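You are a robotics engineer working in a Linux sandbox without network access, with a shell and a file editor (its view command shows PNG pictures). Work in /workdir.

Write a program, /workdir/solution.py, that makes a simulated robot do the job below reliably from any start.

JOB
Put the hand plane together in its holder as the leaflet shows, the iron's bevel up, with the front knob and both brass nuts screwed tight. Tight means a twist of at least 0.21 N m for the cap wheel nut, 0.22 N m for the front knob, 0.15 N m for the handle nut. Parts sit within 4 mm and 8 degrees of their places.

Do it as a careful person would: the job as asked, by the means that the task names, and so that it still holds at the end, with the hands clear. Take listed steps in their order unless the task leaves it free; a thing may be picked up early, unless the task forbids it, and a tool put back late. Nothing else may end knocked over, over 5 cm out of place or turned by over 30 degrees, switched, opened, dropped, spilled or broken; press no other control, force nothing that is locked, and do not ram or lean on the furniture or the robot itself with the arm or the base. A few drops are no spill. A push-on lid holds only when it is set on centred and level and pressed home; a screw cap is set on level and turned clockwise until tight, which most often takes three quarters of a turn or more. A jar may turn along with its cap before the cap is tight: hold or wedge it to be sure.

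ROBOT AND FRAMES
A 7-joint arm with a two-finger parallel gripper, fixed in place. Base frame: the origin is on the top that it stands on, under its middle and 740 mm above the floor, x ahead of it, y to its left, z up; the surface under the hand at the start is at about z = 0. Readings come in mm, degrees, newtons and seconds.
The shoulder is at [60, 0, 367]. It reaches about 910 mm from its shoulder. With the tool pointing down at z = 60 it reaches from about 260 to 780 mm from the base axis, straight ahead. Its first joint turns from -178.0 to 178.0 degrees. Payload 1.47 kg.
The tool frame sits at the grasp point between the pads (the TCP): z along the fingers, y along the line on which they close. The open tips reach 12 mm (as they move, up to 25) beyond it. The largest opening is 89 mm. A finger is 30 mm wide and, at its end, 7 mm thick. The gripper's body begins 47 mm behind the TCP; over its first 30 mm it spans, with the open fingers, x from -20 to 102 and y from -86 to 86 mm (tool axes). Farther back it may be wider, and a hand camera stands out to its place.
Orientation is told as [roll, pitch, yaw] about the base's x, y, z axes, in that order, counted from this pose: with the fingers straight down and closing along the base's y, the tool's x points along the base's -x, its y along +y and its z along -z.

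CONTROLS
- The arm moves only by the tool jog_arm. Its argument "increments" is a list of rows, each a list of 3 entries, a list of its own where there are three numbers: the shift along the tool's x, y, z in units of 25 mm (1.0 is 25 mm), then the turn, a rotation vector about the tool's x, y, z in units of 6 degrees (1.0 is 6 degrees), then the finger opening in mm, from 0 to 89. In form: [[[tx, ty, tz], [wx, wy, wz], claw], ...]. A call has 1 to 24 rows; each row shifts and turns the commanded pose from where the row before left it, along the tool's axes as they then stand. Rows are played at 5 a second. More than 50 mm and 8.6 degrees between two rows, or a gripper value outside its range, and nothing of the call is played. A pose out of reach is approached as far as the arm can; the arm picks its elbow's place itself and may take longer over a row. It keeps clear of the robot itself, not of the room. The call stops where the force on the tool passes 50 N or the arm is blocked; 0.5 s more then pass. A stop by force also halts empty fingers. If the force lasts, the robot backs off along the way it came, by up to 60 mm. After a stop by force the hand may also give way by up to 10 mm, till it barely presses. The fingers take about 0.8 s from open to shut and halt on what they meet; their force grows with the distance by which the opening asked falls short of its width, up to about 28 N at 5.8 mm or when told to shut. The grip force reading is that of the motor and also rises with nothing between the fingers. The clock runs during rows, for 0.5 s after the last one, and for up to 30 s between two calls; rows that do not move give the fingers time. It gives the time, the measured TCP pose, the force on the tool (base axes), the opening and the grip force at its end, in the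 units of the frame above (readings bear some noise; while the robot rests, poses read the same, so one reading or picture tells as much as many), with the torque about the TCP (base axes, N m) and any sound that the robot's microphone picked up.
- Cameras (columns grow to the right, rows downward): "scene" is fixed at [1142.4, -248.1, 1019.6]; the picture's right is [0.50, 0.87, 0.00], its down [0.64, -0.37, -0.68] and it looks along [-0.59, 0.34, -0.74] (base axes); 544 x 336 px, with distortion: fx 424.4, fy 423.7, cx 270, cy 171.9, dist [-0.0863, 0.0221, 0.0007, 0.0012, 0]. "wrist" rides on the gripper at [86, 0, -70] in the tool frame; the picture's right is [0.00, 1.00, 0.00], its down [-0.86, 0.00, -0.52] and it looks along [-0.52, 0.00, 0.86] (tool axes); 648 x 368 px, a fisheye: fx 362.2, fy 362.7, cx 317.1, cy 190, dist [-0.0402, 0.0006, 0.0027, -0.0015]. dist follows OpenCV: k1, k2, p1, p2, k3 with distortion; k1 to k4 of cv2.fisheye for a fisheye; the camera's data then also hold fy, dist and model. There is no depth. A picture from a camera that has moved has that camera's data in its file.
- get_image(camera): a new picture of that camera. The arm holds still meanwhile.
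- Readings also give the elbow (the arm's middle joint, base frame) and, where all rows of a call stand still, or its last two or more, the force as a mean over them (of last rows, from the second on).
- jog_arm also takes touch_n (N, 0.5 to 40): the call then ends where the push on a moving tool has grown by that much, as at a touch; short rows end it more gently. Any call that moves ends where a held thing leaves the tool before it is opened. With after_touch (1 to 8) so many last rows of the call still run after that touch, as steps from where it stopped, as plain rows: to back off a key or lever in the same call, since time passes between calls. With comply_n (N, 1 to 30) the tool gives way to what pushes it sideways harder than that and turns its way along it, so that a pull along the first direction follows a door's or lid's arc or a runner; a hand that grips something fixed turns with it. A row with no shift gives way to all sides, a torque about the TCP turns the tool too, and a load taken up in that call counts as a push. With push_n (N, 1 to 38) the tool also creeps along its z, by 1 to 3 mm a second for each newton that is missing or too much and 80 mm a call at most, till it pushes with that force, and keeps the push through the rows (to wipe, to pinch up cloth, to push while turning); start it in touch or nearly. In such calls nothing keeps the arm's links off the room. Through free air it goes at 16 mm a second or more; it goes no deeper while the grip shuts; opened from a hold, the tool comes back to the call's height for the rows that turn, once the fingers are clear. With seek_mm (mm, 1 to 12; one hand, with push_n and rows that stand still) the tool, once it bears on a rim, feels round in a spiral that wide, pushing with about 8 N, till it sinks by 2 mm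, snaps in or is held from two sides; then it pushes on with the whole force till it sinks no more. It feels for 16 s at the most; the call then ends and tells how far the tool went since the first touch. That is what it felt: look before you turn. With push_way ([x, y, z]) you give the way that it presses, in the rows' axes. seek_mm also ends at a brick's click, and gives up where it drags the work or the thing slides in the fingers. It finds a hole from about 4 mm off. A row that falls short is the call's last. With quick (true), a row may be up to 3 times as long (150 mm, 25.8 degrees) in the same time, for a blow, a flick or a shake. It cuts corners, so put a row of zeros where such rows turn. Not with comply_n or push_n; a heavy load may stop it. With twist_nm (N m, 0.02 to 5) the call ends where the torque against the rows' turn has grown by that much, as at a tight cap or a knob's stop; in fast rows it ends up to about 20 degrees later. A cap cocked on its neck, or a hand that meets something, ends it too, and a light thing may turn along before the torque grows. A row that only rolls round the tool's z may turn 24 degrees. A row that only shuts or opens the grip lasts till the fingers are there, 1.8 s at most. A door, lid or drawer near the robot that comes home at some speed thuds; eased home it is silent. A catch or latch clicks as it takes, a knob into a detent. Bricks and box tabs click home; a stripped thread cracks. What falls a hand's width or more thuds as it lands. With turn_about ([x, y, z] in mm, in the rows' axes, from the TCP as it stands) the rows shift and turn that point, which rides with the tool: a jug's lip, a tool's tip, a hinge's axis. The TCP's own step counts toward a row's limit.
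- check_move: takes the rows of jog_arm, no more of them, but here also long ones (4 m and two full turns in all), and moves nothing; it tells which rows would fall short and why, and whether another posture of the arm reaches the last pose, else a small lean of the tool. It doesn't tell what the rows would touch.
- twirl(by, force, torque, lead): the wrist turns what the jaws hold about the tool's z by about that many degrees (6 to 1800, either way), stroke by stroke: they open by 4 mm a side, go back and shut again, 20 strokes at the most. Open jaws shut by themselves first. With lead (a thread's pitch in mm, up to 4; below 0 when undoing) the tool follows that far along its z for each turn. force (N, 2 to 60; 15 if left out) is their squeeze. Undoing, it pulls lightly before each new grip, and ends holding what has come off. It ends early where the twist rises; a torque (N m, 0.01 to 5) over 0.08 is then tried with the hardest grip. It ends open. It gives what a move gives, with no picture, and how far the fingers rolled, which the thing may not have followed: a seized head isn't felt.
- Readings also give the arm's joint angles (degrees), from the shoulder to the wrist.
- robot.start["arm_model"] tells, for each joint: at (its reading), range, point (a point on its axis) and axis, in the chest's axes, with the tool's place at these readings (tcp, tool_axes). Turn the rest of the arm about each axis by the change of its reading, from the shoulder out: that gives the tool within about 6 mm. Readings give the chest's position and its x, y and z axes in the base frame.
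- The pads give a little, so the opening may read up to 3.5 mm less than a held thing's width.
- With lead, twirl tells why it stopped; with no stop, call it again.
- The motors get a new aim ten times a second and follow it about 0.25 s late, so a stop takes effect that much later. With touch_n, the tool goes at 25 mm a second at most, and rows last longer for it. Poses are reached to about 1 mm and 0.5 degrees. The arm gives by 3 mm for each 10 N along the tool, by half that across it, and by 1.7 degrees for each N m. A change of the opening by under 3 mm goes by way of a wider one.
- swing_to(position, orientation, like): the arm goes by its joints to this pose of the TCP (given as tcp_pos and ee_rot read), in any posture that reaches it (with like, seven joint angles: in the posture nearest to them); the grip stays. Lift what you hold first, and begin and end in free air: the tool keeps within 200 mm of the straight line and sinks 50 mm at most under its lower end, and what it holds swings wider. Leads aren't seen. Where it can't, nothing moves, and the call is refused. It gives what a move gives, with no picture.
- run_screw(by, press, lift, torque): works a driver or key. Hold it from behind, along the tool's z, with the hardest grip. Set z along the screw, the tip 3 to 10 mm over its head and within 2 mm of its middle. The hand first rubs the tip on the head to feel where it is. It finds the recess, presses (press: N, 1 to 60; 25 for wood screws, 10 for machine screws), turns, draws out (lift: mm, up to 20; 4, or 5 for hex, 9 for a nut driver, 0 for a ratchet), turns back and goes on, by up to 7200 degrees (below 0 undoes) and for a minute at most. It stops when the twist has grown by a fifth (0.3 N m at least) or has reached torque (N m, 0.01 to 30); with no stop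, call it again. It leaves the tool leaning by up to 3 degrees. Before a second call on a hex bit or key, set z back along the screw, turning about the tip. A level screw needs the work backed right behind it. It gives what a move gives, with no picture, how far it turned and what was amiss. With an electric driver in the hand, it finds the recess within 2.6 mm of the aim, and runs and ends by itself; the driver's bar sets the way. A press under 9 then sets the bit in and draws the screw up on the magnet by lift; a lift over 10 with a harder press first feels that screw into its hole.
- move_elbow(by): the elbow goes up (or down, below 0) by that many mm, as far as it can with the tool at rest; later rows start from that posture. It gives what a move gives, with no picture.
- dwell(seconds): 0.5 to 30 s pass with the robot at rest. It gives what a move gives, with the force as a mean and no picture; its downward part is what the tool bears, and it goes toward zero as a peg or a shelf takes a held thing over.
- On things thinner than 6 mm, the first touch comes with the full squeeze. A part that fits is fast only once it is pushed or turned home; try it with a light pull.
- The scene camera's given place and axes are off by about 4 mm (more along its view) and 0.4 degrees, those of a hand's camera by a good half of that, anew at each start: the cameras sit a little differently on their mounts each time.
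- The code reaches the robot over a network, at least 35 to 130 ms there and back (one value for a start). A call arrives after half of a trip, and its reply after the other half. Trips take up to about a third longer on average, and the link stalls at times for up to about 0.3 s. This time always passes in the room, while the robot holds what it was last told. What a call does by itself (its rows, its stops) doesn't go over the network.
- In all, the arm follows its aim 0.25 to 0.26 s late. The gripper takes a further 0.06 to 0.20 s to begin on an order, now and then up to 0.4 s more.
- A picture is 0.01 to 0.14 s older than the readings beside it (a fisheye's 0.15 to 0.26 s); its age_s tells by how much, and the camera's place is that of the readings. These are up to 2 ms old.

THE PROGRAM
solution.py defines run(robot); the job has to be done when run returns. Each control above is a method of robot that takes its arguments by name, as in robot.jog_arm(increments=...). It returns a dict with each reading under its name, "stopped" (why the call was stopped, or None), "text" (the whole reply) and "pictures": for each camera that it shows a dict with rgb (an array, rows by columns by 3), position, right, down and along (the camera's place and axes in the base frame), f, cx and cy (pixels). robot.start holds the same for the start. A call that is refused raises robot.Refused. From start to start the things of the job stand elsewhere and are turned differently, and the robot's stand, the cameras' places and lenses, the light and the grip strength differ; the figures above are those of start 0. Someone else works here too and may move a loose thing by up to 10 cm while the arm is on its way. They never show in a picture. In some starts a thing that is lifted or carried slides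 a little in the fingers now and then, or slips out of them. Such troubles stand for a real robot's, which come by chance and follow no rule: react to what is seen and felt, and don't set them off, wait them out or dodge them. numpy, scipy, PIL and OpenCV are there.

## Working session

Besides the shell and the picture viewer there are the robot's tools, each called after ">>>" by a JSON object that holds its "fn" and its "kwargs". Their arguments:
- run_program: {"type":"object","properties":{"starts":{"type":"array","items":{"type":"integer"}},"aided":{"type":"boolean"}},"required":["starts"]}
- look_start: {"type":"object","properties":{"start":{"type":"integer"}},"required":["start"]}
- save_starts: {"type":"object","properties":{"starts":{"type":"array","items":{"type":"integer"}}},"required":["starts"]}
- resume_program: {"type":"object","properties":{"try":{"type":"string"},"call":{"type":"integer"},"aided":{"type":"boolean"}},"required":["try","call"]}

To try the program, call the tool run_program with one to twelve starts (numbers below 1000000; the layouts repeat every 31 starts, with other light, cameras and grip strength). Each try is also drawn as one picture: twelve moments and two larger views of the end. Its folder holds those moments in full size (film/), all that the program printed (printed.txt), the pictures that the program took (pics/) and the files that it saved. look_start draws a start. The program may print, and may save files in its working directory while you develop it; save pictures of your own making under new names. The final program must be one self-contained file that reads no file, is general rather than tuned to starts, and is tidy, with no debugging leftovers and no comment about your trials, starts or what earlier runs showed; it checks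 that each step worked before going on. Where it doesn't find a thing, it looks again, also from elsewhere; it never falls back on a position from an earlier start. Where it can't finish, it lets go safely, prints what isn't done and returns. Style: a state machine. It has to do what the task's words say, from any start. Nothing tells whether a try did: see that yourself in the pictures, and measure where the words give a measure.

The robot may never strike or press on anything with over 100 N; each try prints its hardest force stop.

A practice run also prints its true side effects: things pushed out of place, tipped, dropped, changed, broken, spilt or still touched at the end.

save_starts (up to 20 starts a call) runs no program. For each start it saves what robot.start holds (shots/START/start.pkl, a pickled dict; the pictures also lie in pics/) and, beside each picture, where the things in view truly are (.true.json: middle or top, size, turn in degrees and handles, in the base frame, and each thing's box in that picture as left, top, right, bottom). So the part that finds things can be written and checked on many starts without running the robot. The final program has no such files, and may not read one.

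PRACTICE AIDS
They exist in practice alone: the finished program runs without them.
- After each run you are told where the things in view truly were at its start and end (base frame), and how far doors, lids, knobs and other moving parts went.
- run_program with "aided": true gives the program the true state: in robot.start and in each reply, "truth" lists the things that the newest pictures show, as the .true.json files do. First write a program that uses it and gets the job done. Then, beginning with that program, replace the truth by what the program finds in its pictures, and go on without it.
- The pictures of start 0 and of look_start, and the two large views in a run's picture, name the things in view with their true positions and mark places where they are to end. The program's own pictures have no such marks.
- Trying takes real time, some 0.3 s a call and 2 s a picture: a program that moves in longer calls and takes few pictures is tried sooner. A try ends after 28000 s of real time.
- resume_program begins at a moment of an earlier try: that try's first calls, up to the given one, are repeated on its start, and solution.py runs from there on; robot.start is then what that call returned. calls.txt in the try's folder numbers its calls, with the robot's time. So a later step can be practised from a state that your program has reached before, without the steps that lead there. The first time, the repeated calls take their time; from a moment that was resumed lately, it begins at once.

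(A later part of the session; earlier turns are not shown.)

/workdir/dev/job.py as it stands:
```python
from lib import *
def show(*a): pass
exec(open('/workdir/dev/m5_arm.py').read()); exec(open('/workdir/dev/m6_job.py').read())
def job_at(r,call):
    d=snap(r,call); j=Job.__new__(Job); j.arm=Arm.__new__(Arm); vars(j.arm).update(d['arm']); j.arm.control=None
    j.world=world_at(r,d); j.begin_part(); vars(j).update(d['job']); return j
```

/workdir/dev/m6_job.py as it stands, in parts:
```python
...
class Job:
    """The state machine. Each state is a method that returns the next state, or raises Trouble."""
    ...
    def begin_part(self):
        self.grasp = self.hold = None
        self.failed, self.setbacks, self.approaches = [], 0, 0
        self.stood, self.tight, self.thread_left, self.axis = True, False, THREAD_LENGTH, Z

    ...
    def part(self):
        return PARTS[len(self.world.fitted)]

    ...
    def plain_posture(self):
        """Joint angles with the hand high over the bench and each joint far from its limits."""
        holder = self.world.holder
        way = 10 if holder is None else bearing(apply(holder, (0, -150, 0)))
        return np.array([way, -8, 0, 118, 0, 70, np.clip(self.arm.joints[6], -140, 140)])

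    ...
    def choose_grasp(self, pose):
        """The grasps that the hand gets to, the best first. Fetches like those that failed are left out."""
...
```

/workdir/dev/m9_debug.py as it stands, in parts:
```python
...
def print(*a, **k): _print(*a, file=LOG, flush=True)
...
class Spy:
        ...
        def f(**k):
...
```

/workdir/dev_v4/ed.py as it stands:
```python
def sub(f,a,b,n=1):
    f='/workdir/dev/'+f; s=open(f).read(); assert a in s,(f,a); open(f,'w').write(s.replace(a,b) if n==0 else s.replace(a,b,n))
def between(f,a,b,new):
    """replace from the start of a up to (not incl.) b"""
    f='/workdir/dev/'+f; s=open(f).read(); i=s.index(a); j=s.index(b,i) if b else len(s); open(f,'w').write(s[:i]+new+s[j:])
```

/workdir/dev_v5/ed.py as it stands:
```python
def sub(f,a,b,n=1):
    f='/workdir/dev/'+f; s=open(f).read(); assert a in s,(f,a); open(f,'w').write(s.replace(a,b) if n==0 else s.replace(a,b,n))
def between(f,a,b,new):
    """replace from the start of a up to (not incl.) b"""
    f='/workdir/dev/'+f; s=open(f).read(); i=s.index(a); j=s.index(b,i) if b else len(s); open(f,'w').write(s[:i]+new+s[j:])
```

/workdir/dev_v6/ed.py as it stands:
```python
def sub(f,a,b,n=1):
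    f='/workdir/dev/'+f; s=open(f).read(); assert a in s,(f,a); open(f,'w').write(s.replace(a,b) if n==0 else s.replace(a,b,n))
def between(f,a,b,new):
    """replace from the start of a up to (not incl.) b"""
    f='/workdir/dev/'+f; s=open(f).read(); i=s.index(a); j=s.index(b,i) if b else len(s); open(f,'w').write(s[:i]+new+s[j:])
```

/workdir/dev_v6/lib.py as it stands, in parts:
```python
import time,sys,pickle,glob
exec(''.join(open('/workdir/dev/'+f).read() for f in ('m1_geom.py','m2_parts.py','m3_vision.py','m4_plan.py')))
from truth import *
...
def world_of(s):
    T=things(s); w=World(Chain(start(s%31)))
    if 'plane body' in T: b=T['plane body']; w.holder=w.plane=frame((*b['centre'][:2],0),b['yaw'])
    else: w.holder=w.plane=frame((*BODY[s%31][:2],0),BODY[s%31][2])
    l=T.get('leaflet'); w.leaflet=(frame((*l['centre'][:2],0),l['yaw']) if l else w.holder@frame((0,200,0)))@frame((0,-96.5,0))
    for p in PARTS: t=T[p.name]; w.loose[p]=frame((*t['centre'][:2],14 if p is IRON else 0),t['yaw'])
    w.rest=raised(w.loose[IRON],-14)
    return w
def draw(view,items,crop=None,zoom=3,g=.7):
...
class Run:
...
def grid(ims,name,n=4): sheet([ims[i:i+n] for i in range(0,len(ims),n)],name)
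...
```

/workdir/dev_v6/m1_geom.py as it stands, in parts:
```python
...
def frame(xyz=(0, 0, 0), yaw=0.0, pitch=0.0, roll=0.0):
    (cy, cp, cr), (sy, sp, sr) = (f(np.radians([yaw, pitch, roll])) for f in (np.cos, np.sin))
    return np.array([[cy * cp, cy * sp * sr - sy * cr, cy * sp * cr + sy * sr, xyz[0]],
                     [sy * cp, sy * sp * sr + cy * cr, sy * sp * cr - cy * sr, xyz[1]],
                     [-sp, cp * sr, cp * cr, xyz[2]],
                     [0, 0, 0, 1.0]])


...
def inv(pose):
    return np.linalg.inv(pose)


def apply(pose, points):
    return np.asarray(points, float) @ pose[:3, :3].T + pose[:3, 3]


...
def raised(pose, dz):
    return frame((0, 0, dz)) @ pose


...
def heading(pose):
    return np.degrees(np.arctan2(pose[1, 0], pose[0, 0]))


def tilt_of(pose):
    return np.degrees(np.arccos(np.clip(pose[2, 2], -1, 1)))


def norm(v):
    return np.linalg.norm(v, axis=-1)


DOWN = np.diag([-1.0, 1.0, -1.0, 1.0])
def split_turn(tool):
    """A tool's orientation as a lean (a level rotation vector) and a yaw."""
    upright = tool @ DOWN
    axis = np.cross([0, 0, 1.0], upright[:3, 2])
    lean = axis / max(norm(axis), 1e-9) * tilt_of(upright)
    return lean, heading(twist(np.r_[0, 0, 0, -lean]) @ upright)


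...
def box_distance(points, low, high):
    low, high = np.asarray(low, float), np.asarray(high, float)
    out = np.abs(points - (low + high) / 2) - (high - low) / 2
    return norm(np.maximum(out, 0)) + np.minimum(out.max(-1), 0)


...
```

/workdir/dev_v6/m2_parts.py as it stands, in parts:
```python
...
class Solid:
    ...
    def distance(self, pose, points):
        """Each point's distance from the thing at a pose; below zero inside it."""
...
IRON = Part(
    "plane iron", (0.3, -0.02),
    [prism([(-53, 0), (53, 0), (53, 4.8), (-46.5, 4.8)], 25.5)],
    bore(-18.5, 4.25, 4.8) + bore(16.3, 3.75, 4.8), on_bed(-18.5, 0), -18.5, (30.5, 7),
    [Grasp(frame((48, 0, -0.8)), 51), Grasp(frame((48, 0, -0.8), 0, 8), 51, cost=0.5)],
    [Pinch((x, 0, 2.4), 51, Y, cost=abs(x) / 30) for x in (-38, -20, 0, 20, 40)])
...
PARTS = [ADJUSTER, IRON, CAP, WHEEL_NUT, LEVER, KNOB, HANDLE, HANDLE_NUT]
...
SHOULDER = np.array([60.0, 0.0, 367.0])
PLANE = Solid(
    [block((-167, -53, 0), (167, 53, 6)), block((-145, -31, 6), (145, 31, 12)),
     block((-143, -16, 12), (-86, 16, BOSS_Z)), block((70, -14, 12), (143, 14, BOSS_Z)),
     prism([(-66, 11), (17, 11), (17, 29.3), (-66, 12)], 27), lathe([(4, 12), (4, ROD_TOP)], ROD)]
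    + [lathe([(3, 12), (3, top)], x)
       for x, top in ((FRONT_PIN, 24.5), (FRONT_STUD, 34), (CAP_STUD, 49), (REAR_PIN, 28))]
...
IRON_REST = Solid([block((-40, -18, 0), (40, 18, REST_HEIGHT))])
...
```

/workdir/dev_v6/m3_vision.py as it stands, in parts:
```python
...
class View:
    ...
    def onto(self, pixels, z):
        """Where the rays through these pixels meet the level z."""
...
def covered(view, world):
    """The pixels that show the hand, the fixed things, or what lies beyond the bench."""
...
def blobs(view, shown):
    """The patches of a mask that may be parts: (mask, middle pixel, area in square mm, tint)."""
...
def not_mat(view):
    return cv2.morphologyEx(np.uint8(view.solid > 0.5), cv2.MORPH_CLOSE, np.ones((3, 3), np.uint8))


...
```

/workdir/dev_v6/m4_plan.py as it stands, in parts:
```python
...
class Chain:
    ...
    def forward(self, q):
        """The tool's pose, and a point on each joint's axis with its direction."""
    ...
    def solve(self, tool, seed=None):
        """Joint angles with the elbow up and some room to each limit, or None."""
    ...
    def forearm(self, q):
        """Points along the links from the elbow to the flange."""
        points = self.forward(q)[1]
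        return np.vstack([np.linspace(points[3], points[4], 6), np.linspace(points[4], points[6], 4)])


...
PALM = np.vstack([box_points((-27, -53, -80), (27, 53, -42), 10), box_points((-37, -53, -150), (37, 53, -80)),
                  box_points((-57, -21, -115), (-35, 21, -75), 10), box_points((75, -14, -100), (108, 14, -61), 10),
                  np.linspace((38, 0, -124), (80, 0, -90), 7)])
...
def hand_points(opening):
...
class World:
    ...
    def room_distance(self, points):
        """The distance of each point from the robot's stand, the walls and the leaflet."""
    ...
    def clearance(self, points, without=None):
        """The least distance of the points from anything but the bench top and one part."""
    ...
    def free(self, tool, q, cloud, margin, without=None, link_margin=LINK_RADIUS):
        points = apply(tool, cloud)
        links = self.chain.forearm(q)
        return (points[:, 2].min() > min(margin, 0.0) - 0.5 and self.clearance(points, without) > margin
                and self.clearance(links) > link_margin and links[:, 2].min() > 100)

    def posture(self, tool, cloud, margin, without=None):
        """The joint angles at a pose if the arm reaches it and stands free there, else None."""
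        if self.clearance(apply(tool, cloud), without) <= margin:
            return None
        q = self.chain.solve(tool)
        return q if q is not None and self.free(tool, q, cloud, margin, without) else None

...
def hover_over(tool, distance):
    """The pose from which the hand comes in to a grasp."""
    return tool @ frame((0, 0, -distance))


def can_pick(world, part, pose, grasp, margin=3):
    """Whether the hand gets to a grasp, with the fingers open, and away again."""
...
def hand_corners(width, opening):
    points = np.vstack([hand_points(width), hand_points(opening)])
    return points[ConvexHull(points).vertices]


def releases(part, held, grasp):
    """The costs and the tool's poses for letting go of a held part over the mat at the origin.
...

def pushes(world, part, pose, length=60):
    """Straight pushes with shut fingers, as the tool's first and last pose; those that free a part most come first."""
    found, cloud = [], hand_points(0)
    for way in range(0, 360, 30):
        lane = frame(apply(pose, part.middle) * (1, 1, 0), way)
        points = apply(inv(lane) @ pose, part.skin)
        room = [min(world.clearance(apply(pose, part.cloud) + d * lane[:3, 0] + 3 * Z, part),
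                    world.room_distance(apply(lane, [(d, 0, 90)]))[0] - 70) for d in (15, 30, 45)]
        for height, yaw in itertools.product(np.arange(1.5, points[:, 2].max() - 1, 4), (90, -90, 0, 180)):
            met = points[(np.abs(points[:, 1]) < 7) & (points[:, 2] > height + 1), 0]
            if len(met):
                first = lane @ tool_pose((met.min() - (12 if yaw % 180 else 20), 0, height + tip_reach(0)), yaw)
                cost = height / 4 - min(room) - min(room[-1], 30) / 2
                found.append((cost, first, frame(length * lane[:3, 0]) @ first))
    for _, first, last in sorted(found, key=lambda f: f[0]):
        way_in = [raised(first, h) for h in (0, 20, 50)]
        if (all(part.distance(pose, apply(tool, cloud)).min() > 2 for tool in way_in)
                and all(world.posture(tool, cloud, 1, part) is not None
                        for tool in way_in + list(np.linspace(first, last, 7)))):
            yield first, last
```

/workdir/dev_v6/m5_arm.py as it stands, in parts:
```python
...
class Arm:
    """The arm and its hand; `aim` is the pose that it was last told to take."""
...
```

```bash
cd /workdir/dev; cat > t30.py <<'E'
from job import *
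from collections import Counter
r=Run('41.93'); j=job_at(r,311); world,part,here=j.world,j.part,j.arm.tool
costs,turns=releases(j.part,j.held,j.grasp)
print(world.chain.range)
spots = apply(world.holder, [(x, y, 0) for x in range(-330, 331, 30) for y in range(-360, -109, 25)])
stretch = np.abs(norm(spots[:, :2] - SHOULDER[:2]) - 480)
room = np.array([world.clearance(spot[None] + 10 * Z) for spot in spots]) - part.size / 2
order = norm(spots - here[:3, 3]) / 4 + stretch / 3 - np.minimum(room, 80)
spots = [spots[i] for i in np.argsort(order) if room[i] > 30 and stretch[i] < 140]
print(len(spots), np.array(spots[:40])[:,:2].min(0), np.array(spots[:40])[:,:2].max(0))
turn=turns[np.argmin(costs)]
for S in (spots[:40],spots[40:]):
  C=Counter()
  for spot, swing in itertools.product(S, (0, 30, -30, 60, -60, 90, -90, 135, -135, 180)):
    tool = frame(spot, split_turn(here)[1] - split_turn(turn)[1] + swing) @ turn
    t=raised(tool,3); cloud=hand_points(j.grasp.opening)
    if world.clearance(apply(t,cloud))<=8: C['hand']+=1; continue
    q=world.chain.solve(t)
    if q is None: C['ik']+=1; continue
    L=world.chain.forearm(q)
    if L[:,2].min()<=100: C['low']+=1; print(L[:,2].min()) if C['low']<3 else 0; continue
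    if world.clearance(L)<=58: C['links']+=1; continue
    pose = frame((*(tool @ j.held)[:2, 3], 0), heading(tool @ j.held))
    C['ok' if any(can_pick(world, part, pose, g) for g in part.grasps) else 'pick']+=1
  print(C)
E
python3 t30.py
```

```text
[[-175.  175.]
 [-116.  118.]
 [-175.  175.]
 [  -3.  181.]
 [-175.  175.]
 [ -95.  178.]
 [-175.  175.]]
96 [419.94 -10.36] [599.91 189.78]
85.03055194037313
85.12396914537874
Counter({'low': 176, 'ik': 159, 'hand': 65})
85.0081716056691
85.07389198927194
Counter({'low': 218, 'ik': 212, 'hand': 130})
```

```bash
cd /workdir/dev; grep -n "^def \|^class \|^@" m3_vision.py m1_geom.py; sed -n '/^def cover/,/^class Hold/p' m3_vision.py | head -330
```

```text
m3_vision.py:6:class View:
m3_vision.py:84:def sample(image, pixels):
m3_vision.py:90:def match_plan(views, z, patches, around, reach, yaws, cell=4.0):
m3_vision.py:128:def find_fixtures(views):
m3_vision.py:140:def outline(view, pieces, marks, pose, hidden, spacing=3.0):
m3_vision.py:174:def edge_profiles(view, pixels, normals, outer, reach, on_mat):
m3_vision.py:188:def fit_edges(views, pieces, marks, pose, spread, reaches=(6, 3, 2), on_mat=True, carried=False, hidden=None,
m3_vision.py:235:def edge_strength(view, pixels, normals):
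m3_vision.py:245:class Hold:
m3_vision.py:291:def covered(view, world):
m3_vision.py:305:def blobs(view, shown):
m3_vision.py:318:def not_mat(view):
m3_vision.py:322:def off_colour(part, tint):
m3_vision.py:326:def overlap(view, part, pose, blob, hidden):
m3_vision.py:332:def cover(view, part, pose, blob, hidden):
m3_vision.py:346:def sightings(view, world, parts):
m3_vision.py:372:def bench_spread(part):
m3_vision.py:376:def changed(view):
m3_vision.py:386:def unexplained(view, world, part):
m3_vision.py:400:def clues(views, world, part):
m3_vision.py:412:class Silhouette:
m3_vision.py:441:def find_pose(views, world, part, spot):
m3_vision.py:504:def angle_between(part, pose, other):
m3_vision.py:509:def find_screw(view, point, reach):
m3_vision.py:537:def calibrate(views, holder, mount, reach):
m3_vision.py:560:def stud_contrast(views, plane):
m1_geom.py:16:class Trouble(Exception):
m1_geom.py:22:def frame(xyz=(0, 0, 0), yaw=0.0, pitch=0.0, roll=0.0):
m1_geom.py:30:def twist(six):
m1_geom.py:37:def untwist(pose):
m1_geom.py:41:def inv(pose):
m1_geom.py:45:def apply(pose, points):
m1_geom.py:49:def moved_to(pose, xyz):
m1_geom.py:55:def raised(pose, dz):
m1_geom.py:59:def wrap(angle):
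m1_geom.py:63:def heading(pose):
m1_geom.py:67:def tilt_of(pose):
m1_geom.py:71:def norm(v):
m1_geom.py:78:def split_turn(tool):
m1_geom.py:86:def tool_pose(xyz, yaw, lean=(0, 0, 0)):
m1_geom.py:90:def box_points(low, high, step=12.0):
m1_geom.py:97:def box_distance(points, low, high):
m1_geom.py:103:def post_distance(points, xy, radius, top):
m1_geom.py:108:def robust_fit(misfit, x, spread, weights, scales):
def covered(view, world):
    """The pixels that show the hand, the fixed things, or what lies beyond the bench."""
    out = view.fingers() | view.mask(STAND, grow=3) | view.mask(PLANE.pieces, world.plane, grow=4)
    if world.leaflet is not None:
        out |= view.mask(LEAFLET, world.leaflet, grow=5)
    for part in world.fitted:
        out |= view.mask(part.pieces, world.plane @ part.seat, grow=3)
    coarse = np.dstack(np.meshgrid(*[np.arange(2, n, 4) for n in view.size]))
    local = apply(inv(world.holder), view.onto(coarse, 0))
    x, y = local[..., 0], local[..., 1]
    off = (np.abs(x) > SIDE_WALLS - 20) | (y > BACK_WALL - 15) | (y < BENCH_FRONT + 15)
    return out | cv2.resize(off.astype(np.uint8), tuple(view.size), interpolation=cv2.INTER_NEAREST)


def blobs(view, shown):
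    """The patches of a mask that may be parts: (mask, middle pixel, area in square mm, tint)."""
    count, labels, stats, middles = cv2.connectedComponentsWithStats(shown)
    out = []
    for i in range(1, count):
        scale = view.scale(view.onto(middles[i], 10))
        area = stats[i, 4] * scale ** 2
        if stats[i, 4] >= 25 and 60 < area < 14000 and scale < 1.9:
            mask = labels == i
            out.append((mask, middles[i], area, view.tint[mask].mean(0)))
    return out


def not_mat(view):
    return cv2.morphologyEx(np.uint8(view.solid > 0.5), cv2.MORPH_CLOSE, np.ones((3, 3), np.uint8))


def off_colour(part, tint):
    return norm((tint[..., :2] - part.tint) / (0.6 + 0.6 * part.tint[0], 1))


def overlap(view, part, pose, blob, hidden):
    """How well a part at a pose explains a blob, from 0 to 1."""
    model = view.mask(part.pieces, pose) > hidden
    return np.count_nonzero(model & blob) / np.count_nonzero(model | blob)


def cover(view, part, pose, blob, hidden):
    """Shifts and turns a standing part till it covers a blob best."""
    best = overlap(view, part, pose, blob, hidden)
    for step in (6, 3, 1.5):
        moves = [twist(way * step * np.eye(6)[i]) for i in (0, 1, 5)[:3 - part.round] for way in (1, -1)]
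        for _ in range(5):
            score, moved = max(((overlap(view, part, pose @ move, blob, hidden), pose @ move) for move in moves),
                               key=lambda tried: tried[0])
            if score <= best:
                break
            best, pose = score, moved
    return pose


def sightings(view, world, parts):
    """Each way in which a blob may be one of the parts, standing: (score, part, pose), the best first."""
    hidden, out = covered(view, world), []
    for (blob, middle, area, tint), part in itertools.product(blobs(view, not_mat(view) & (1 - hidden)), parts):
        off_tint = off_colour(part, tint)
        faces = np.prod(part.high - part.low) / (part.high - part.low)
        if off_tint > 0.42 or not 0.2 * faces.min() < area < 1.6 * faces.max():
            continue
        z, centre = world.height_of(part, view.onto(middle, 10)), part.cloud.mean(0)
        tries = [frame(view.onto(middle, z + centre[2]), yaw) @ frame(-centre)
                 for yaw in range(0, 360, 360 if part.round else 15)]
        tries.sort(key=lambda pose: -overlap(view, part, pose, blob, hidden))
        if overlap(view, part, tries[0], blob, hidden) < 0.35:
            continue
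        others = [pose for pose in tries if abs(wrap(heading(pose) - heading(tries[0]))) > 100]
        for pose in tries[:1] + others[:1]:
            pose, share = fit_edges([view], part.pieces, part.marks, cover(view, part, pose, blob, hidden),
                                    bench_spread(part), (4, 3, 2), hidden=[hidden])
            whole = view.mask(part.pieces, pose)
            visible = np.count_nonzero(whole > hidden) / max(np.count_nonzero(whole), 1)
            visible *= np.mean(view.inside(view.project(apply(pose, part.cloud)), 0))
            score = (0.6 * overlap(view, part, pose, blob, hidden) + 0.4 * share) * min(1.0, 0.3 + 0.8 * visible)
            out.append((score - 0.6 * max(off_tint - 0.15, 0), part, pose))
    return sorted(out, key=lambda s: -s[0])


def bench_spread(part):
    return ON_BENCH[:5] + (0,) if part.round else ON_BENCH


def changed(view):
    """The pixels that look otherwise than in the earlier picture from the same place."""
    pixels = np.dstack(np.meshgrid(*map(np.arange, view.size)))
    then = sample(view.before.tint, view.before.project(view.onto(pixels, 20)))
    gaps = [norm((view.tint - np.roll(then, shift, (0, 1))) * (1, 1, 0.3))
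            for shift in itertools.product((-1, 0, 1), repeat=2)]
    out = cv2.morphologyEx(np.uint8(np.min(gaps, 0) > 0.12), cv2.MORPH_OPEN, np.ones((3, 3), np.uint8))
    return cv2.morphologyEx(out, cv2.MORPH_CLOSE, np.ones((5, 5), np.uint8))


def unexplained(view, world, part):
    """The blobs of a part's colour that no known thing accounts for, and the pixels that tell nothing."""
    hidden = covered(view, world)
    for other, pose in world.loose.items():
        hidden |= view.mask(other.pieces, pose, grow=3)
    if world.rest is not None:
        hidden |= view.mask(IRON_REST.pieces, world.rest, grow=3)
    shown = not_mat(view) & (1 - hidden)
    if view.before is not None:
        compared = hidden & (1 - view.fingers()) & view.mask([block((-230, -120, 0), (230, 120, 60))], world.plane)
        shown, hidden = shown | compared & changed(view), hidden & (1 - compared)
    return [blob for blob in blobs(view, shown) if off_colour(part, blob[3]) < 0.5], hidden


def clues(views, world, part):
    """The spots at which a missing part may lie."""
    spots, seat = [], apply(world.plane @ part.seat, part.middle)
    for view in views:
        for _, middle, area, _ in unexplained(view, world, part)[0]:
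            on_plane = PLANE.distance(world.plane, view.onto(middle[None], 25))[0] < 20
            if area > 1.5 * part.size:
                at_seat = norm(view.onto(middle, seat[2]) - seat) < 15
                spots.append(seat if at_seat else view.onto(middle, 25 if on_plane else 10))
    return spots


class Silhouette:
    """What a view shows of a missing part round a spot."""

    def __init__(self, view, world, part, spot):
        found, self.hidden = unexplained(view, world, part)
        self.view, self.scale, self.shown = view, view.scale(spot), np.zeros_like(self.hidden, bool)
        for mask, middle, _, _ in found:
            if norm(middle - view.project(spot)) * self.scale < 0.7 * part.size + 20:
                self.shown |= mask
        self.pixels = np.float32(np.argwhere(self.shown)[:, ::-1])
        ruled_out = np.pad((1 - (self.shown | self.hidden))[1:-1, 1:-1], 1)
        self.outside = cv2.distanceTransform(np.uint8(ruled_out), cv2.DIST_L2, 3)

    def misfit(self, clouds):
        """For each cloud of points, how far it juts out of the silhouette and falls short of it."""
        pixels = np.float32(self.view.project(clouds))
        out = np.minimum(sample(self.outside, pixels) * self.scale, 15).mean(1)
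        if len(self.pixels):
            some = self.pixels[np.linspace(0, len(self.pixels) - 1, 40).astype(int)]
            squares = ((pixels ** 2).sum(-1)[..., None] - 2 * pixels @ some.T).min(1) + (some ** 2).sum(1)
            out += np.minimum(np.sqrt(np.maximum(squares, 0)) * self.scale, 15).mean(1) * min(1, len(self.pixels) / 200)
        return out

    def overlap(self, part, pose):
        """The areas that the part at a pose and the silhouette share, and that they cover together."""
        model = self.view.mask(part.pieces, pose) > self.hidden
        return np.array([np.sum(model & self.shown), np.sum(model | self.shown)]) * self.scale ** 2


def find_pose(views, world, part, spot):
    """How well a part near a spot explains the views at best, from 0 to 1, and its pose then."""
    for _ in range(2):
        shapes = [Silhouette(view, world, part, spot) for view in views]
        seen = [shape for shape in shapes if len(shape.pixels)]
        if not seen:
            return 0.0, None
        spot = spot + robust_fit(
            lambda x: np.concatenate([(s.view.project(spot + x) - s.pixels.mean(0)) * s.scale for s in seen]),
            np.zeros(3), np.array([40, 40, 15]), 0.3, (60, 30, 15))

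    def clouds_at(turns, places):
        return (part.cloud - centre) @ turns.as_matrix().transpose(0, 2, 1) + places[:, None]

    def misfit(turns, places):
        clouds = clouds_at(turns, places)
        lowest = clouds[..., 2].min(1)
        return sum(shape.misfit(clouds) for shape in shapes) + np.maximum(-lowest, 0.3 * alone * lowest)

    centre, alone = part.cloud.mean(0), world.clearance(spot[None] * (1, 1, 0)) > part.size / 2 + 5
    chance, count, brood = np.random.default_rng(0), 50, 20
    turns = Rotation.concatenate([Rotation.from_rotvec(np.arange(0, 360, 10)[:, None] * Z, degrees=True),
                                  Rotation.from_quat(chance.normal(size=(1500, 4)))])
    places = np.tile(spot, (len(turns), 1))
    lowest = clouds_at(turns, places)[..., 2].min(1)
    places[:, 2] -= lowest if alone else np.minimum(lowest, 0)
    axes, best = turns.as_matrix()[:, :, 2 * part.round:], []
    for index in np.argsort(misfit(turns, places)):
        if len(best) < count and np.all(norm(axes[best] - axes[index]).max(-1, initial=0) > 0.15):
            best.append(index)
    turns, places = turns[best], places[best]
    for spread in 0.75 ** np.arange(9):
        steps = chance.normal(size=(count * brood, 6)) * spread * (np.arange(count * brood) % brood > 0)[:, None]
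        parents = np.arange(count * brood) // brood
        turns = Rotation.from_rotvec(12 * steps[:, 3:], degrees=True) * turns[parents]
        places = places[parents] + 5 * steps[:, :3]
        misfits = misfit(turns, places).reshape(count, brood)
        best = (np.arange(count) * brood + misfits.argmin(1))[np.argsort(misfits.min(1))]
        turns, places = turns[best], places[best]

    def judged(pose):
        pose, share = fit_edges(views, part.pieces, part.marks, pose, (3, 3, 3, 8, 8, 0 if part.round else 8),
                                (4, 3, 2, 2), on_mat=False)
        both, either = sum(shape.overlap(part, pose) for shape in shapes)
        points = apply(pose, part.skin[::4])
        afloat = max(min(points[:, 2].min(), world.clearance(points)) - 2, -points[:, 2].min() - 2, 0)
        note("   hypothesis tilt %.0f yaw %.0f low %.1f share %.2f iou %.2f" % (tilt_of(pose), heading(pose), apply(pose, part.corners)[:, 2].min(), share, both / either), apply(pose, part.middle))
        return 0.5 * share + 0.5 * both / either - 0.02 * afloat + 0.02 * (tilt_of(pose) < 45), pose

    rough = []
    for turn, place in zip(turns.as_rotvec(degrees=True), places):
        pose = twist(np.r_[place, turn]) @ frame(-centre)
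        if len(rough) < 6 and all(angle_between(part, pose, other) > 30 for other in rough):
            rough.append(pose)
    for view in views[-2:]:
        rough += [pose for _, _, pose in sightings(view, world, [part])
                  if norm((apply(pose, centre) - spot)[:2]) < 15][:1]
    found = max(map(judged, rough), key=lambda f: f[0])
    tips = [frame(centre) @ twist(np.r_[0, 0, 0, angle * axis]) @ frame(-centre)
            for axis in (X, Y) for angle in (-16, 16)]
    return max([found] + [judged(found[1] @ tip) for tip in tips], key=lambda f: f[0])


def angle_between(part, pose, other):
    change = inv(pose) @ other
    return tilt_of(change) if part.round else norm(untwist(change)[3:])


def find_screw(view, point, reach):
    """The pixel of the holder's screw near a point, or None."""
    steps = np.arange(-reach - 7, reach + 7.01, 0.2)
    grid = point + np.dstack([*np.meshgrid(steps, steps), np.zeros((len(steps),) * 2)])
    pixels = view.project(grid)
    if not view.inside(pixels[::10, ::10], -8).all() or sample(view.fingers(), pixels).mean() > 0.02:
        return None
    colour = sample(view.rgb, pixels) + 4
    grey = colour[..., 2] / colour[..., 0]
    head, patch = cv2.GaussianBlur(grey, (0, 0), 7), cv2.GaussianBlur(grey, (0, 0), 3)
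    rim = np.max([np.roll(patch, np.round(d[:2]).astype(int), (0, 1)) for d in ring((0, 0, 0), 26, n=8)], 0)
    response = (head - rim)[35:-35, 35:-35]
    if response.max() < 0.06:
        return None
    row, column = np.unravel_index(response.argmax(), response.shape)
    centre = grid[row + 35, column + 35]
    warmth = colour[..., 0] - colour[..., 2] * np.median(1 / grey[norm(grid - centre) < 2.0])
    for _ in range(3):
        radius = norm(grid - centre)
        around = warmth[(radius > 4.6) & (radius < 6)]
        weight = np.clip(1.2 - 1.4 * warmth / max(np.median(around), 1), 0, 1) * (radius < 5)
        if weight.sum() < 1:
            return None
        centre = np.tensordot(weight, grid, 2) / weight.sum()
    clean = np.percentile(around, 5) > 0.6 * np.median(around) and 18 < weight.sum() * 0.04 < 48
    return view.project(centre) if clean else None


def calibrate(views, holder, mount, reach):
    """Fits the holder's place and the camera's seat on the hand to the screws in the views."""
    seen = [(view, screw, find_screw(view, apply(holder, screw), reach)) for view in views for screw in SCREWS]
    seen = [s for s in seen if s[2] is not None]
    if len(seen) < 4:
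        return holder, mount, 0

    def unpack(x):
        return holder @ frame((x[0], x[1], 0), x[2]), NOMINAL_MOUNT @ twist(x[3:])

    def misfit(x):
        place, seat = unpack(x)
        return np.concatenate([view.project(apply(place, screw), view.tool @ seat) - pixel
                               for view, screw, pixel in seen])

    x = robust_fit(misfit, np.r_[0, 0, 0, untwist(inv(NOMINAL_MOUNT) @ mount)],
                   np.array([20, 20, 10, 2, 2, 3, 0.25, 0.25, 0.25]), 3.0, (20, 10, 5, 3, 2, 1.5, 1, 1))
    found, mount = unpack(x)
    for view in views:
        view.pose = view.tool @ mount
    return found, mount, int(np.sum(norm(misfit(x).reshape(-1, 2)) < 1))


def stud_contrast(views, plane):
    """How much brighter the tops of the studs are than the body beside them."""
    found = []
    for view, (x, z) in itertools.product(views, [(FRONT_PIN, 25), (CAP_STUD, 49.5), (REAR_PIN, 28)]):
        top, beside = (view.project(apply(plane, ring((x, 0, z - 1), r, n=12))) for r in (1.2, 9))
        if view.inside(beside).all() and not sample(view.fingers(), beside).any():
            found.append(np.median(sample(view.tint, top)[:, 2]) - np.median(sample(view.tint, beside)[:, 2]))
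    return np.mean(found) if found else 0.0
```

```bash
cd /workdir/dev; cat > acc.py <<'E'
from job import *
def stable(part):
    H=ConvexHull(part.corners); c=part.skin.mean(0); out=[]
    rng=np.random.default_rng(1)
    for _ in range(120):
        n=rng.normal(size=3); n/=norm(n)
        h=lambda n:((part.corners-c)@n).max()
        for step in (.1,.05,.02,.005,.001):
            for _ in range(60):
                T=n+step*rng.normal(size=(12,3)); T/=norm(T)[:,None]; k=((part.corners-c)@T.T).max(0)
                if k.min()<h(n): n=T[k.argmin()]
        R=Rotation.align_vectors([[0,0,-1]],[n])[0].as_matrix(); P=np.eye(4); P[:3,:3]=R; P[:3,3]=-R@part.middle; P[2,3]-=apply(P,part.corners)[:,2].min(); out.append(P)
    return out
try: ST=pickle.load(open('stable.pkl','rb'))
except Exception: ST={p.name:stable(p) for p in PARTS}; pickle.dump(ST,open('stable.pkl','wb'))
def accident(seed):
    rng=np.random.default_rng(seed); s=int(rng.integers(31)); k=int(rng.integers(8)); part=PARTS[k]; w=world_of(s)
    home=w.loose[part]
    for p in PARTS[:k]: w.fitted.append(p); del w.loose[p]
    del w.loose[part]
    while True:
        upright=rng.random()<.35
        P=frame(-part.middle*(1,1,0)) if upright else ST[part.name][rng.integers(120)]
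        a,b=home[:3,3]*(1,1,0),(w.plane@part.seat)[:3,3]*(1,1,0)
        xy=a+(b-a)*max(0,rng.uniform(-.5,1))+np.r_[rng.normal(size=2)*30,0]
        pose=frame(xy,rng.uniform(0,360))@P
        def gap(pose):
            pts=apply(pose,part.cloud)
            return w.clearance(pts)
        if gap(pose)<0: continue
        d=frame(yaw=rng.uniform(0,360))[:3,0]
        for _ in range(int(rng.uniform(0,50 if part.round else 15))):
            if gap(frame(2*d)@pose)<0: break
            pose=frame(2*d)@pose
        break
    w.loose[part]=pose
    j=Job.__new__(Job); j.world=w; j.begin_part(); j.arm=Arm.__new__(Arm)
    q=j.arm.now={'joint angles':[0,0,0,100,0,70,0],'gripper_width':89}; q=j.plain_posture(); T=w.chain.forward(q)[0]
    e=Rotation.from_matrix((T@DOWN)[:3,:3]).as_euler('xyz',degrees=True)
    j.arm.now.update({'tcp_pos':T[:3,3],'ee_rot':e,'joint angles':q})
    return s,j,pose
def near(j):
    w,part=j.world,j.part; pts=apply(w.loose[part],part.cloud)
    c={p.name:p.distance(P,pts).min() for p,P in w.loose.items() if p is not part}; c['rest']=IRON_REST.distance(w.rest,pts).min(); c['plane']=PLANE.distance(w.plane,pts).min()
    c['stand']=box_distance(pts*(1,1,0),(-135,-130,-1),(135,210,1)).min(); c['room']=w.room_distance(pts).min()
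    return ' '.join('%s %.0f'%(k,v) for k,v in sorted(c.items(),key=lambda x:x[1]) if v<60)+' r=%.0f'%norm(pts.mean(0)[:2]-SHOULDER[:2])
E
cat > t31.py <<'E'
from acc import *
a,b=int(sys.argv[1]),int(sys.argv[2])
for seed in range(a,b):
    s,j,pose=accident(seed); t=time.time()
    g=next(j.choose_grasp(pose),None)
    how='grasp' if g else 'push' if next(pushes(j.world,j.part,pose),None) else 'STUCK'
    print(seed,s,j.part.name,'tilt %.0f'%tilt_of(pose),how,'%.0fs'%(time.time()-t),'|',near(j),flush=True)
E
python3 -c "import acc"; export OMP_NUM_THREADS=1 OPENBLAS_NUM_THREADS=1; (timeout 540 python3 t31.py 0 200 > b0.txt &  timeout 540 python3 t31.py 200 400 > b1.txt; wait); cat b0.txt b1.txt | awk '{for(i=1;i<=NF;i++) if($i=="grasp"||$i=="push"||$i=="STUCK") c[$i]++} END{for(k in c) print k,c[k]}'; grep -h "STUCK\|push" b0.txt b1.txt
```

```text
push 1
STUCK 7
grasp 392
13 27 plane handle tilt 90 STUCK 9s |  r=897
14 4 plane handle tilt 90 STUCK 10s | handle nut 12 room 56 r=776
124 27 plane handle tilt 90 STUCK 12s | plane 43 room 50 r=817
146 27 plane handle tilt 90 STUCK 6s | room 39 r=843
159 27 plane handle tilt 90 STUCK 7s |  r=868
215 26 handle nut tilt 0 STUCK 48s | plane 0 r=590
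322 3 lever cap tilt 90 push 1s | room 1 plane 11 r=677
376 11 cap wheel nut tilt 66 STUCK 17s | front knob 0 plane 31 r=598
```

```bash
cd /workdir/dev; python3 - <<'E'
from ed import *
sub('m4_plan.py','links[:, 2].min() > 100)','links[:, 2].min() > 78)')
between('m4_plan.py','def pushes(',None,'''def freedom(world, part, pose):
    """How free a part lies: its distance from other things, from under the robot's stand and from the end of reach."""
    points = apply(pose, part.cloud)
    middle = points.mean(0, keepdims=True) * (1, 1, 0)
    return min(world.clearance(points + 3 * Z, part), world.room_distance(middle + 90 * Z)[0] / 2 - 35,
               (780 - norm(middle[0, :2] - SHOULDER[:2])) / 2)


def pushes(world, part, pose):
    """Straight pushes with shut fingers, as the tool's first and last pose; those that free a part most come first."""
    found, cloud, hull = [], hand_points(0), hand_corners(0, 0)
    for way in range(0, 360, 30):
        lane = frame(apply(pose, part.middle) * (1, 1, 0), way)
        points = apply(inv(lane) @ pose, part.skin)
        room = [freedom(world, part, frame(d * lane[:3, 0]) @ pose) for d in (15, 30, 45)]
        for height, side, yaw, pitch, roll in itertools.product(
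                (1.5, 0.4 * points[:, 2].max()), np.array([0, 0.7, -0.7]) * points[:, 1].max(),
                (90, -90, 0, 180), (0, 30, -30, 55, -55), (0, 22, -22)):
            tool = frame(yaw=yaw, pitch=pitch, roll=roll) @ DOWN
            hand = apply(tool, hull)
            lowest = hand[hand[:, 2] < hand[:, 2].min() + 1].mean(0)
            cost = (height / 4 + abs(side) / 4 + abs(pitch) / 8 + abs(roll) / 4
                    - min(room) - min(room[-1], 30) / 2)
            found.append((cost, lane @ frame((-part.size, side, height + 0.5) - lowest) @ tool, lane[:3, 0]))
    for _, first, way in sorted(found, key=lambda f: f[0]):
        if world.clearance(apply(frame(way * part.size / 2) @ first, PALM[::4]), part) < -20:
            continue
        for _ in range(8):
            gaps = part.distance(pose, apply(first, cloud))
            first = frame(way * min(gaps.min() - 3, part.size / 2)) @ first
        if gaps.min() > 4 or cloud[gaps.argmin(), 2] < 0:
            continue
        way_in = [hover_over(first, h) for h in (0, 20, 50)]
        if (all(part.distance(pose, apply(tool, cloud)).min() > 2 for tool in way_in)
                and all(world.posture(tool, cloud, 1, part) is not None for tool in way_in)):
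            steps = list(itertools.takewhile(lambda tool: world.posture(tool, cloud, 1, part) is not None,
                                             (frame(way * d) @ first for d in range(10, 61, 10))))
            if len(steps) >= 3:
                yield first, steps[-1]
''')
E
cat > t32.py <<'E'
from acc import *
def report(j,pose,tag):
    t=time.time(); L=list(itertools.islice(pushes(j.world,j.part,pose),3)); print(tag,j.part.name,'%.0fs'%(time.time()-t),near(j),'free %.0f'%freedom(j.world,j.part,pose))
    for a,b in L: print('    ',a[:3,3]-apply(pose,j.part.middle),(b-a)[:3,3],np.round(split_turn(a)[0]),round(split_turn(a)[1]), 'free %.0f'%freedom(j.world,j.part,frame((b-a)[:3,3])@pose))
for run,call in (('41.30',501),('41.99',160)):
    j=job_at(Run(run),call); report(j,j.world.loose[j.part],run)
for seed in (13,14,124,146,159,215,322,376):
    s,j,pose=accident(seed); report(j,pose,seed)
E
python3 t32.py
```

```text
41.30 front knob 6s plane handle 1 r=505 free 2
     [43.19  1.23  9.14] [-51.96 -30.     0.  ] [0. 0. 0.] -60 free 45
     [43.19  1.23  9.14] [-51.96 -30.     0.  ] [0. 0. 0.] 120 free 45
     [-42.96  17.58  10.86] [ 30.   -51.96   0.  ] [ 28. -48.   0.] -150 free 56
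41.99 plane iron 2s rest -2 stand -1 room 39 r=240 free -25
     [ 58.37 -19.4   26.72] [-51.96  30.     0.  ] [-58.   4.   0.] 72 free -10
     [68.78 -0.59 28.71] [-60.   0.   0.] [-30.   0.   0.] -90 free -25
     [68.78 -0.59 29.54] [-60.   0.   0.] [-30.   0.   0.] -90 free -25
13 plane handle 46s  r=897 free -59
14 plane handle 2s handle nut 12 room 56 r=776 free 2
     [ 50.83 -42.87  16.66] [-51.96  30.     0.  ] [ 48. -27.   0.] -120 free 11
     [32.95  0.18 27.83] [-60.   0.   0.] [ 28. -23.   0.] -96 free 9
     [32.95  0.18 27.83] [-60.   0.   0.] [ 28. -23.   0.] 84 free 9
124 plane handle 16s plane 43 room 50 r=817 free -19
     [ 34.56 -59.5   16.66] [-51.96  30.     0.  ] [ 48. -27.   0.] -120 free -10
     [ 34.32 -59.37  24.68] [-51.96  30.     0.  ] [ 48. -27.   0.] -120 free -10
     [ 31.64 -58.59  17.13] [-34.64  20.     0.  ] [ 32. -48.   0.] -132 free -9
146 plane handle 19s room 39 r=843 free -31
     [  6.19 -68.73  19.13] [-30.    51.96   0.  ] [ 15. -26.   0.] -150 free -34
     [ 24.55 -67.29  17.13] [-20.    34.64   0.  ] [ 48. -32.   0.] -138 free -33
     [  4.66 -66.08  27.15] [-30.    51.96   0.  ] [ 15. -26.   0.] -150 free -34
159 plane handle 27s  r=868 free -44
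     [ -4.65 -75.85  17.13] [-15.    25.98   0.  ] [ 48. -32.   0.] -138 free -45
     [-26.64 -76.55  19.84] [ 0. 30.  0.] [ 28. -23.   0.] 84 free -53
     [-26.64 -76.55  19.84] [ 0. 30.  0.] [ 28. -23.   0.] -96 free -53
215 handle nut 17s plane 0 r=590 free 0
     [15.48 12.65 28.04] [-30.   -51.96   0.  ] [ 26. -15.   0.] -120 free 18
     [15.48 12.65 28.04] [-30.   -51.96   0.  ] [ 26. -15.   0.] 60 free 18
     [12.98  8.32 25.57] [-30.   -51.96   0.  ] [ 48. -28.   0.] -120 free 18
322 lever cap 5s room 1 plane 11 r=677 free -10
     [53.89 11.71  6.71] [-60.   0.   0.] [-55.   0.   0.] 90 free -8
     [-52.25   0.    20.94] [60.  0.  0.] [0. 0. 0.] -90 free -10
     [56.13 11.43  5.81] [-60.   0.   0.] [-22.   0.   0.] 180 free -8
376 cap wheel nut 6s front knob 0 plane 31 r=598 free -1
     [ 8.79 33.33 25.78] [-30.   -51.96   0.  ] [0. 0. 0.] -120 free 44
     [ 8.79 33.33 25.78] [-30.   -51.96   0.  ] [0. 0. 0.] 60 free 44
     [ 3.54 24.22 29.95] [-30.   -51.96   0.  ] [ 26. -15.   0.] -120 free 44
```

```bash
cd /workdir/dev; cat > t33.py <<'E'
from acc import *
r=Run('41.99')
for call in (150,160,170,180,190):
    j=job_at(r,call); P=j.world.loose[IRON]; print(call,apply(P,IRON.middle),heading(P),tilt_of(P), j.world.rest[:3,3], heading(j.world.rest))
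v=[r.view(i) for i in (39,40,41,42)]
for view in v:
    for b in blobs(view,not_mat(view)&(1-covered(view,j.world))): print(view.onto(b[1],8),round(b[2]),b[3])
ims=[draw(view,[(IRON_REST.pieces,[],frame((31,299,0),-20),(0,255,0))],crop=400,zoom=4) for view in v]; grid(ims,'o',4)
E
python3 t33.py; sed -n '/^def fit_edges/,/^def edge_strength/p' m3_vision.py; grep -n "ON_BENCH =" m*.py
```

```text
150 [  5.93 234.26   2.85] -26.562178398431094 0.39306604567500586 [ 21.45 275.97   0.  ] -13.273344183341605
160 [  5.46 234.13   2.27] -26.113147963826265 178.62649596564927 [ 21.45 275.97   0.  ] -13.273344183341605
170 [  5.48 234.03   2.51] -26.07476935746951 179.4709464143723 [ 21.45 275.97   0.  ] -13.273344183341605
180 [  5.3  234.44   4.88] -26.361471348629 174.65299301951836 [ 21.45 275.97   0.  ] -13.273344183341605
190 [  5.3  234.18   4.15] -26.439805827708174 175.05911334476735 [ 21.45 275.97   0.  ] -13.273344183341605
[  8.12 234.52   8.  ] 5094 [ 0.3  -0.01 -0.02]
[ 32.32 298.14   8.  ] 2885 [ 0.36 -0.11  0.33]
[ 96.11 488.53   8.  ] 2578 [ 1.03 -0.09 -0.65]
[-238.63  119.44    8.  ] 1454 [ 0.25  0.11 -0.76]
[ 95.01 489.17   8.  ] 2854 [ 1.07 -0.1  -0.73]
[ 26.45 301.59   8.  ] 2582 [ 0.36 -0.13  0.24]
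[ -0.26 239.71   8.  ] 4323 [ 0.29  0.   -0.08]
[-163.94   38.38    8.  ] 380 [ 0.24  0.09 -0.73]
[368.69 266.16   8.  ] 517 [ 0.61 -0.21 -0.67]
[ 14.79 234.42   8.  ] 4244 [ 0.32 -0.03 -0.35]
[ 35.16 297.29   8.  ] 2645 [ 0.38 -0.13  0.11]
[ 98.99 488.07   8.  ] 2063 [ 1.05 -0.09 -0.66]
[381.8  261.53   8.  ] 1339 [ 0.66 -0.26 -0.78]
[383.43 196.57   8.  ] 470 [ 0.25 -0.26  0.08]
[ 33.17 301.49   8.  ] 2623 [ 0.37 -0.12  0.24]
[  9.34 237.8    8.  ] 3926 [ 0.3  -0.02 -0.4 ]
(403, 1612, 3)
def fit_edges(views, pieces, marks, pose, spread, reaches=(6, 3, 2), on_mat=True, carried=False, hidden=None,
              prior=None):
    """Refines a pose on the edges in the views. Returns it with the share of edges that agree.

    `spread` is the expected error of the prior pose along and about its own axes. A carried
    thing's pose is in the tool's frame.
    """
    spread, prior = np.asarray(spread, float), pose if prior is None else prior
    free = spread > 0
    hidden = hidden or [view.fingers() for view in views]
    share = 0.0

    def posed(x):
        six = np.zeros(6)
        six[free] = x
        return prior @ twist(six)

    for reach in reaches:
        found = []
        for view, covered in zip(views, hidden):
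            base = view.tool if carried else np.eye(4)
            points, normals, outer = outline(view, pieces, marks, base @ pose, covered)
            if len(points) < 8:
                continue
            pixels = view.project(apply(base @ pose, points))
            steps, strength = edge_profiles(view, pixels, normals, outer, reach, on_mat)
            peak = (strength * np.exp(-0.5 * (steps / reach) ** 2)).argmax(1).clip(1, len(steps) - 2)
            a, b, c = (strength[np.arange(len(peak)), peak + d] for d in (-1, 0, 1))
            offset = steps[peak] + 0.25 * np.clip((c - a) / np.maximum(2 * b - a - c, 1e-6), -2, 2)
            weight = np.clip(b / 0.05, 0, 1) * (b >= 0.95 * np.maximum(a, c))
            found.append((view, base, points, normals, pixels + offset[:, None] * normals, outer, weight))
        if not found:
            return pose, 0.0

        def misfit(x):
            return np.concatenate([((v.project(apply(base @ posed(x), p)) - seen) * n).sum(1)
                                   for v, base, p, n, seen, _, _ in found])

        outer, weights = (np.concatenate([f[i] for f in found]) for i in (-2, -1))
        x = robust_fit(misfit, untwist(inv(prior) @ pose)[free], spread[free], weights / 2,
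                       (reach / 2, reach / 3, reach / 4, reach / 4))
        pose = posed(x)
        agree = (np.abs(misfit(x)) < 1.0) & (weights > 0.4)
        share = float(np.mean([agree[kind].mean() for kind in (outer, ~outer) if kind.sum() >= 4]))
    return pose, share


def edge_strength(view, pixels, normals):
m3_vision.py:288:ON_BENCH = (20, 20, 0, 0, 0, 30)
```

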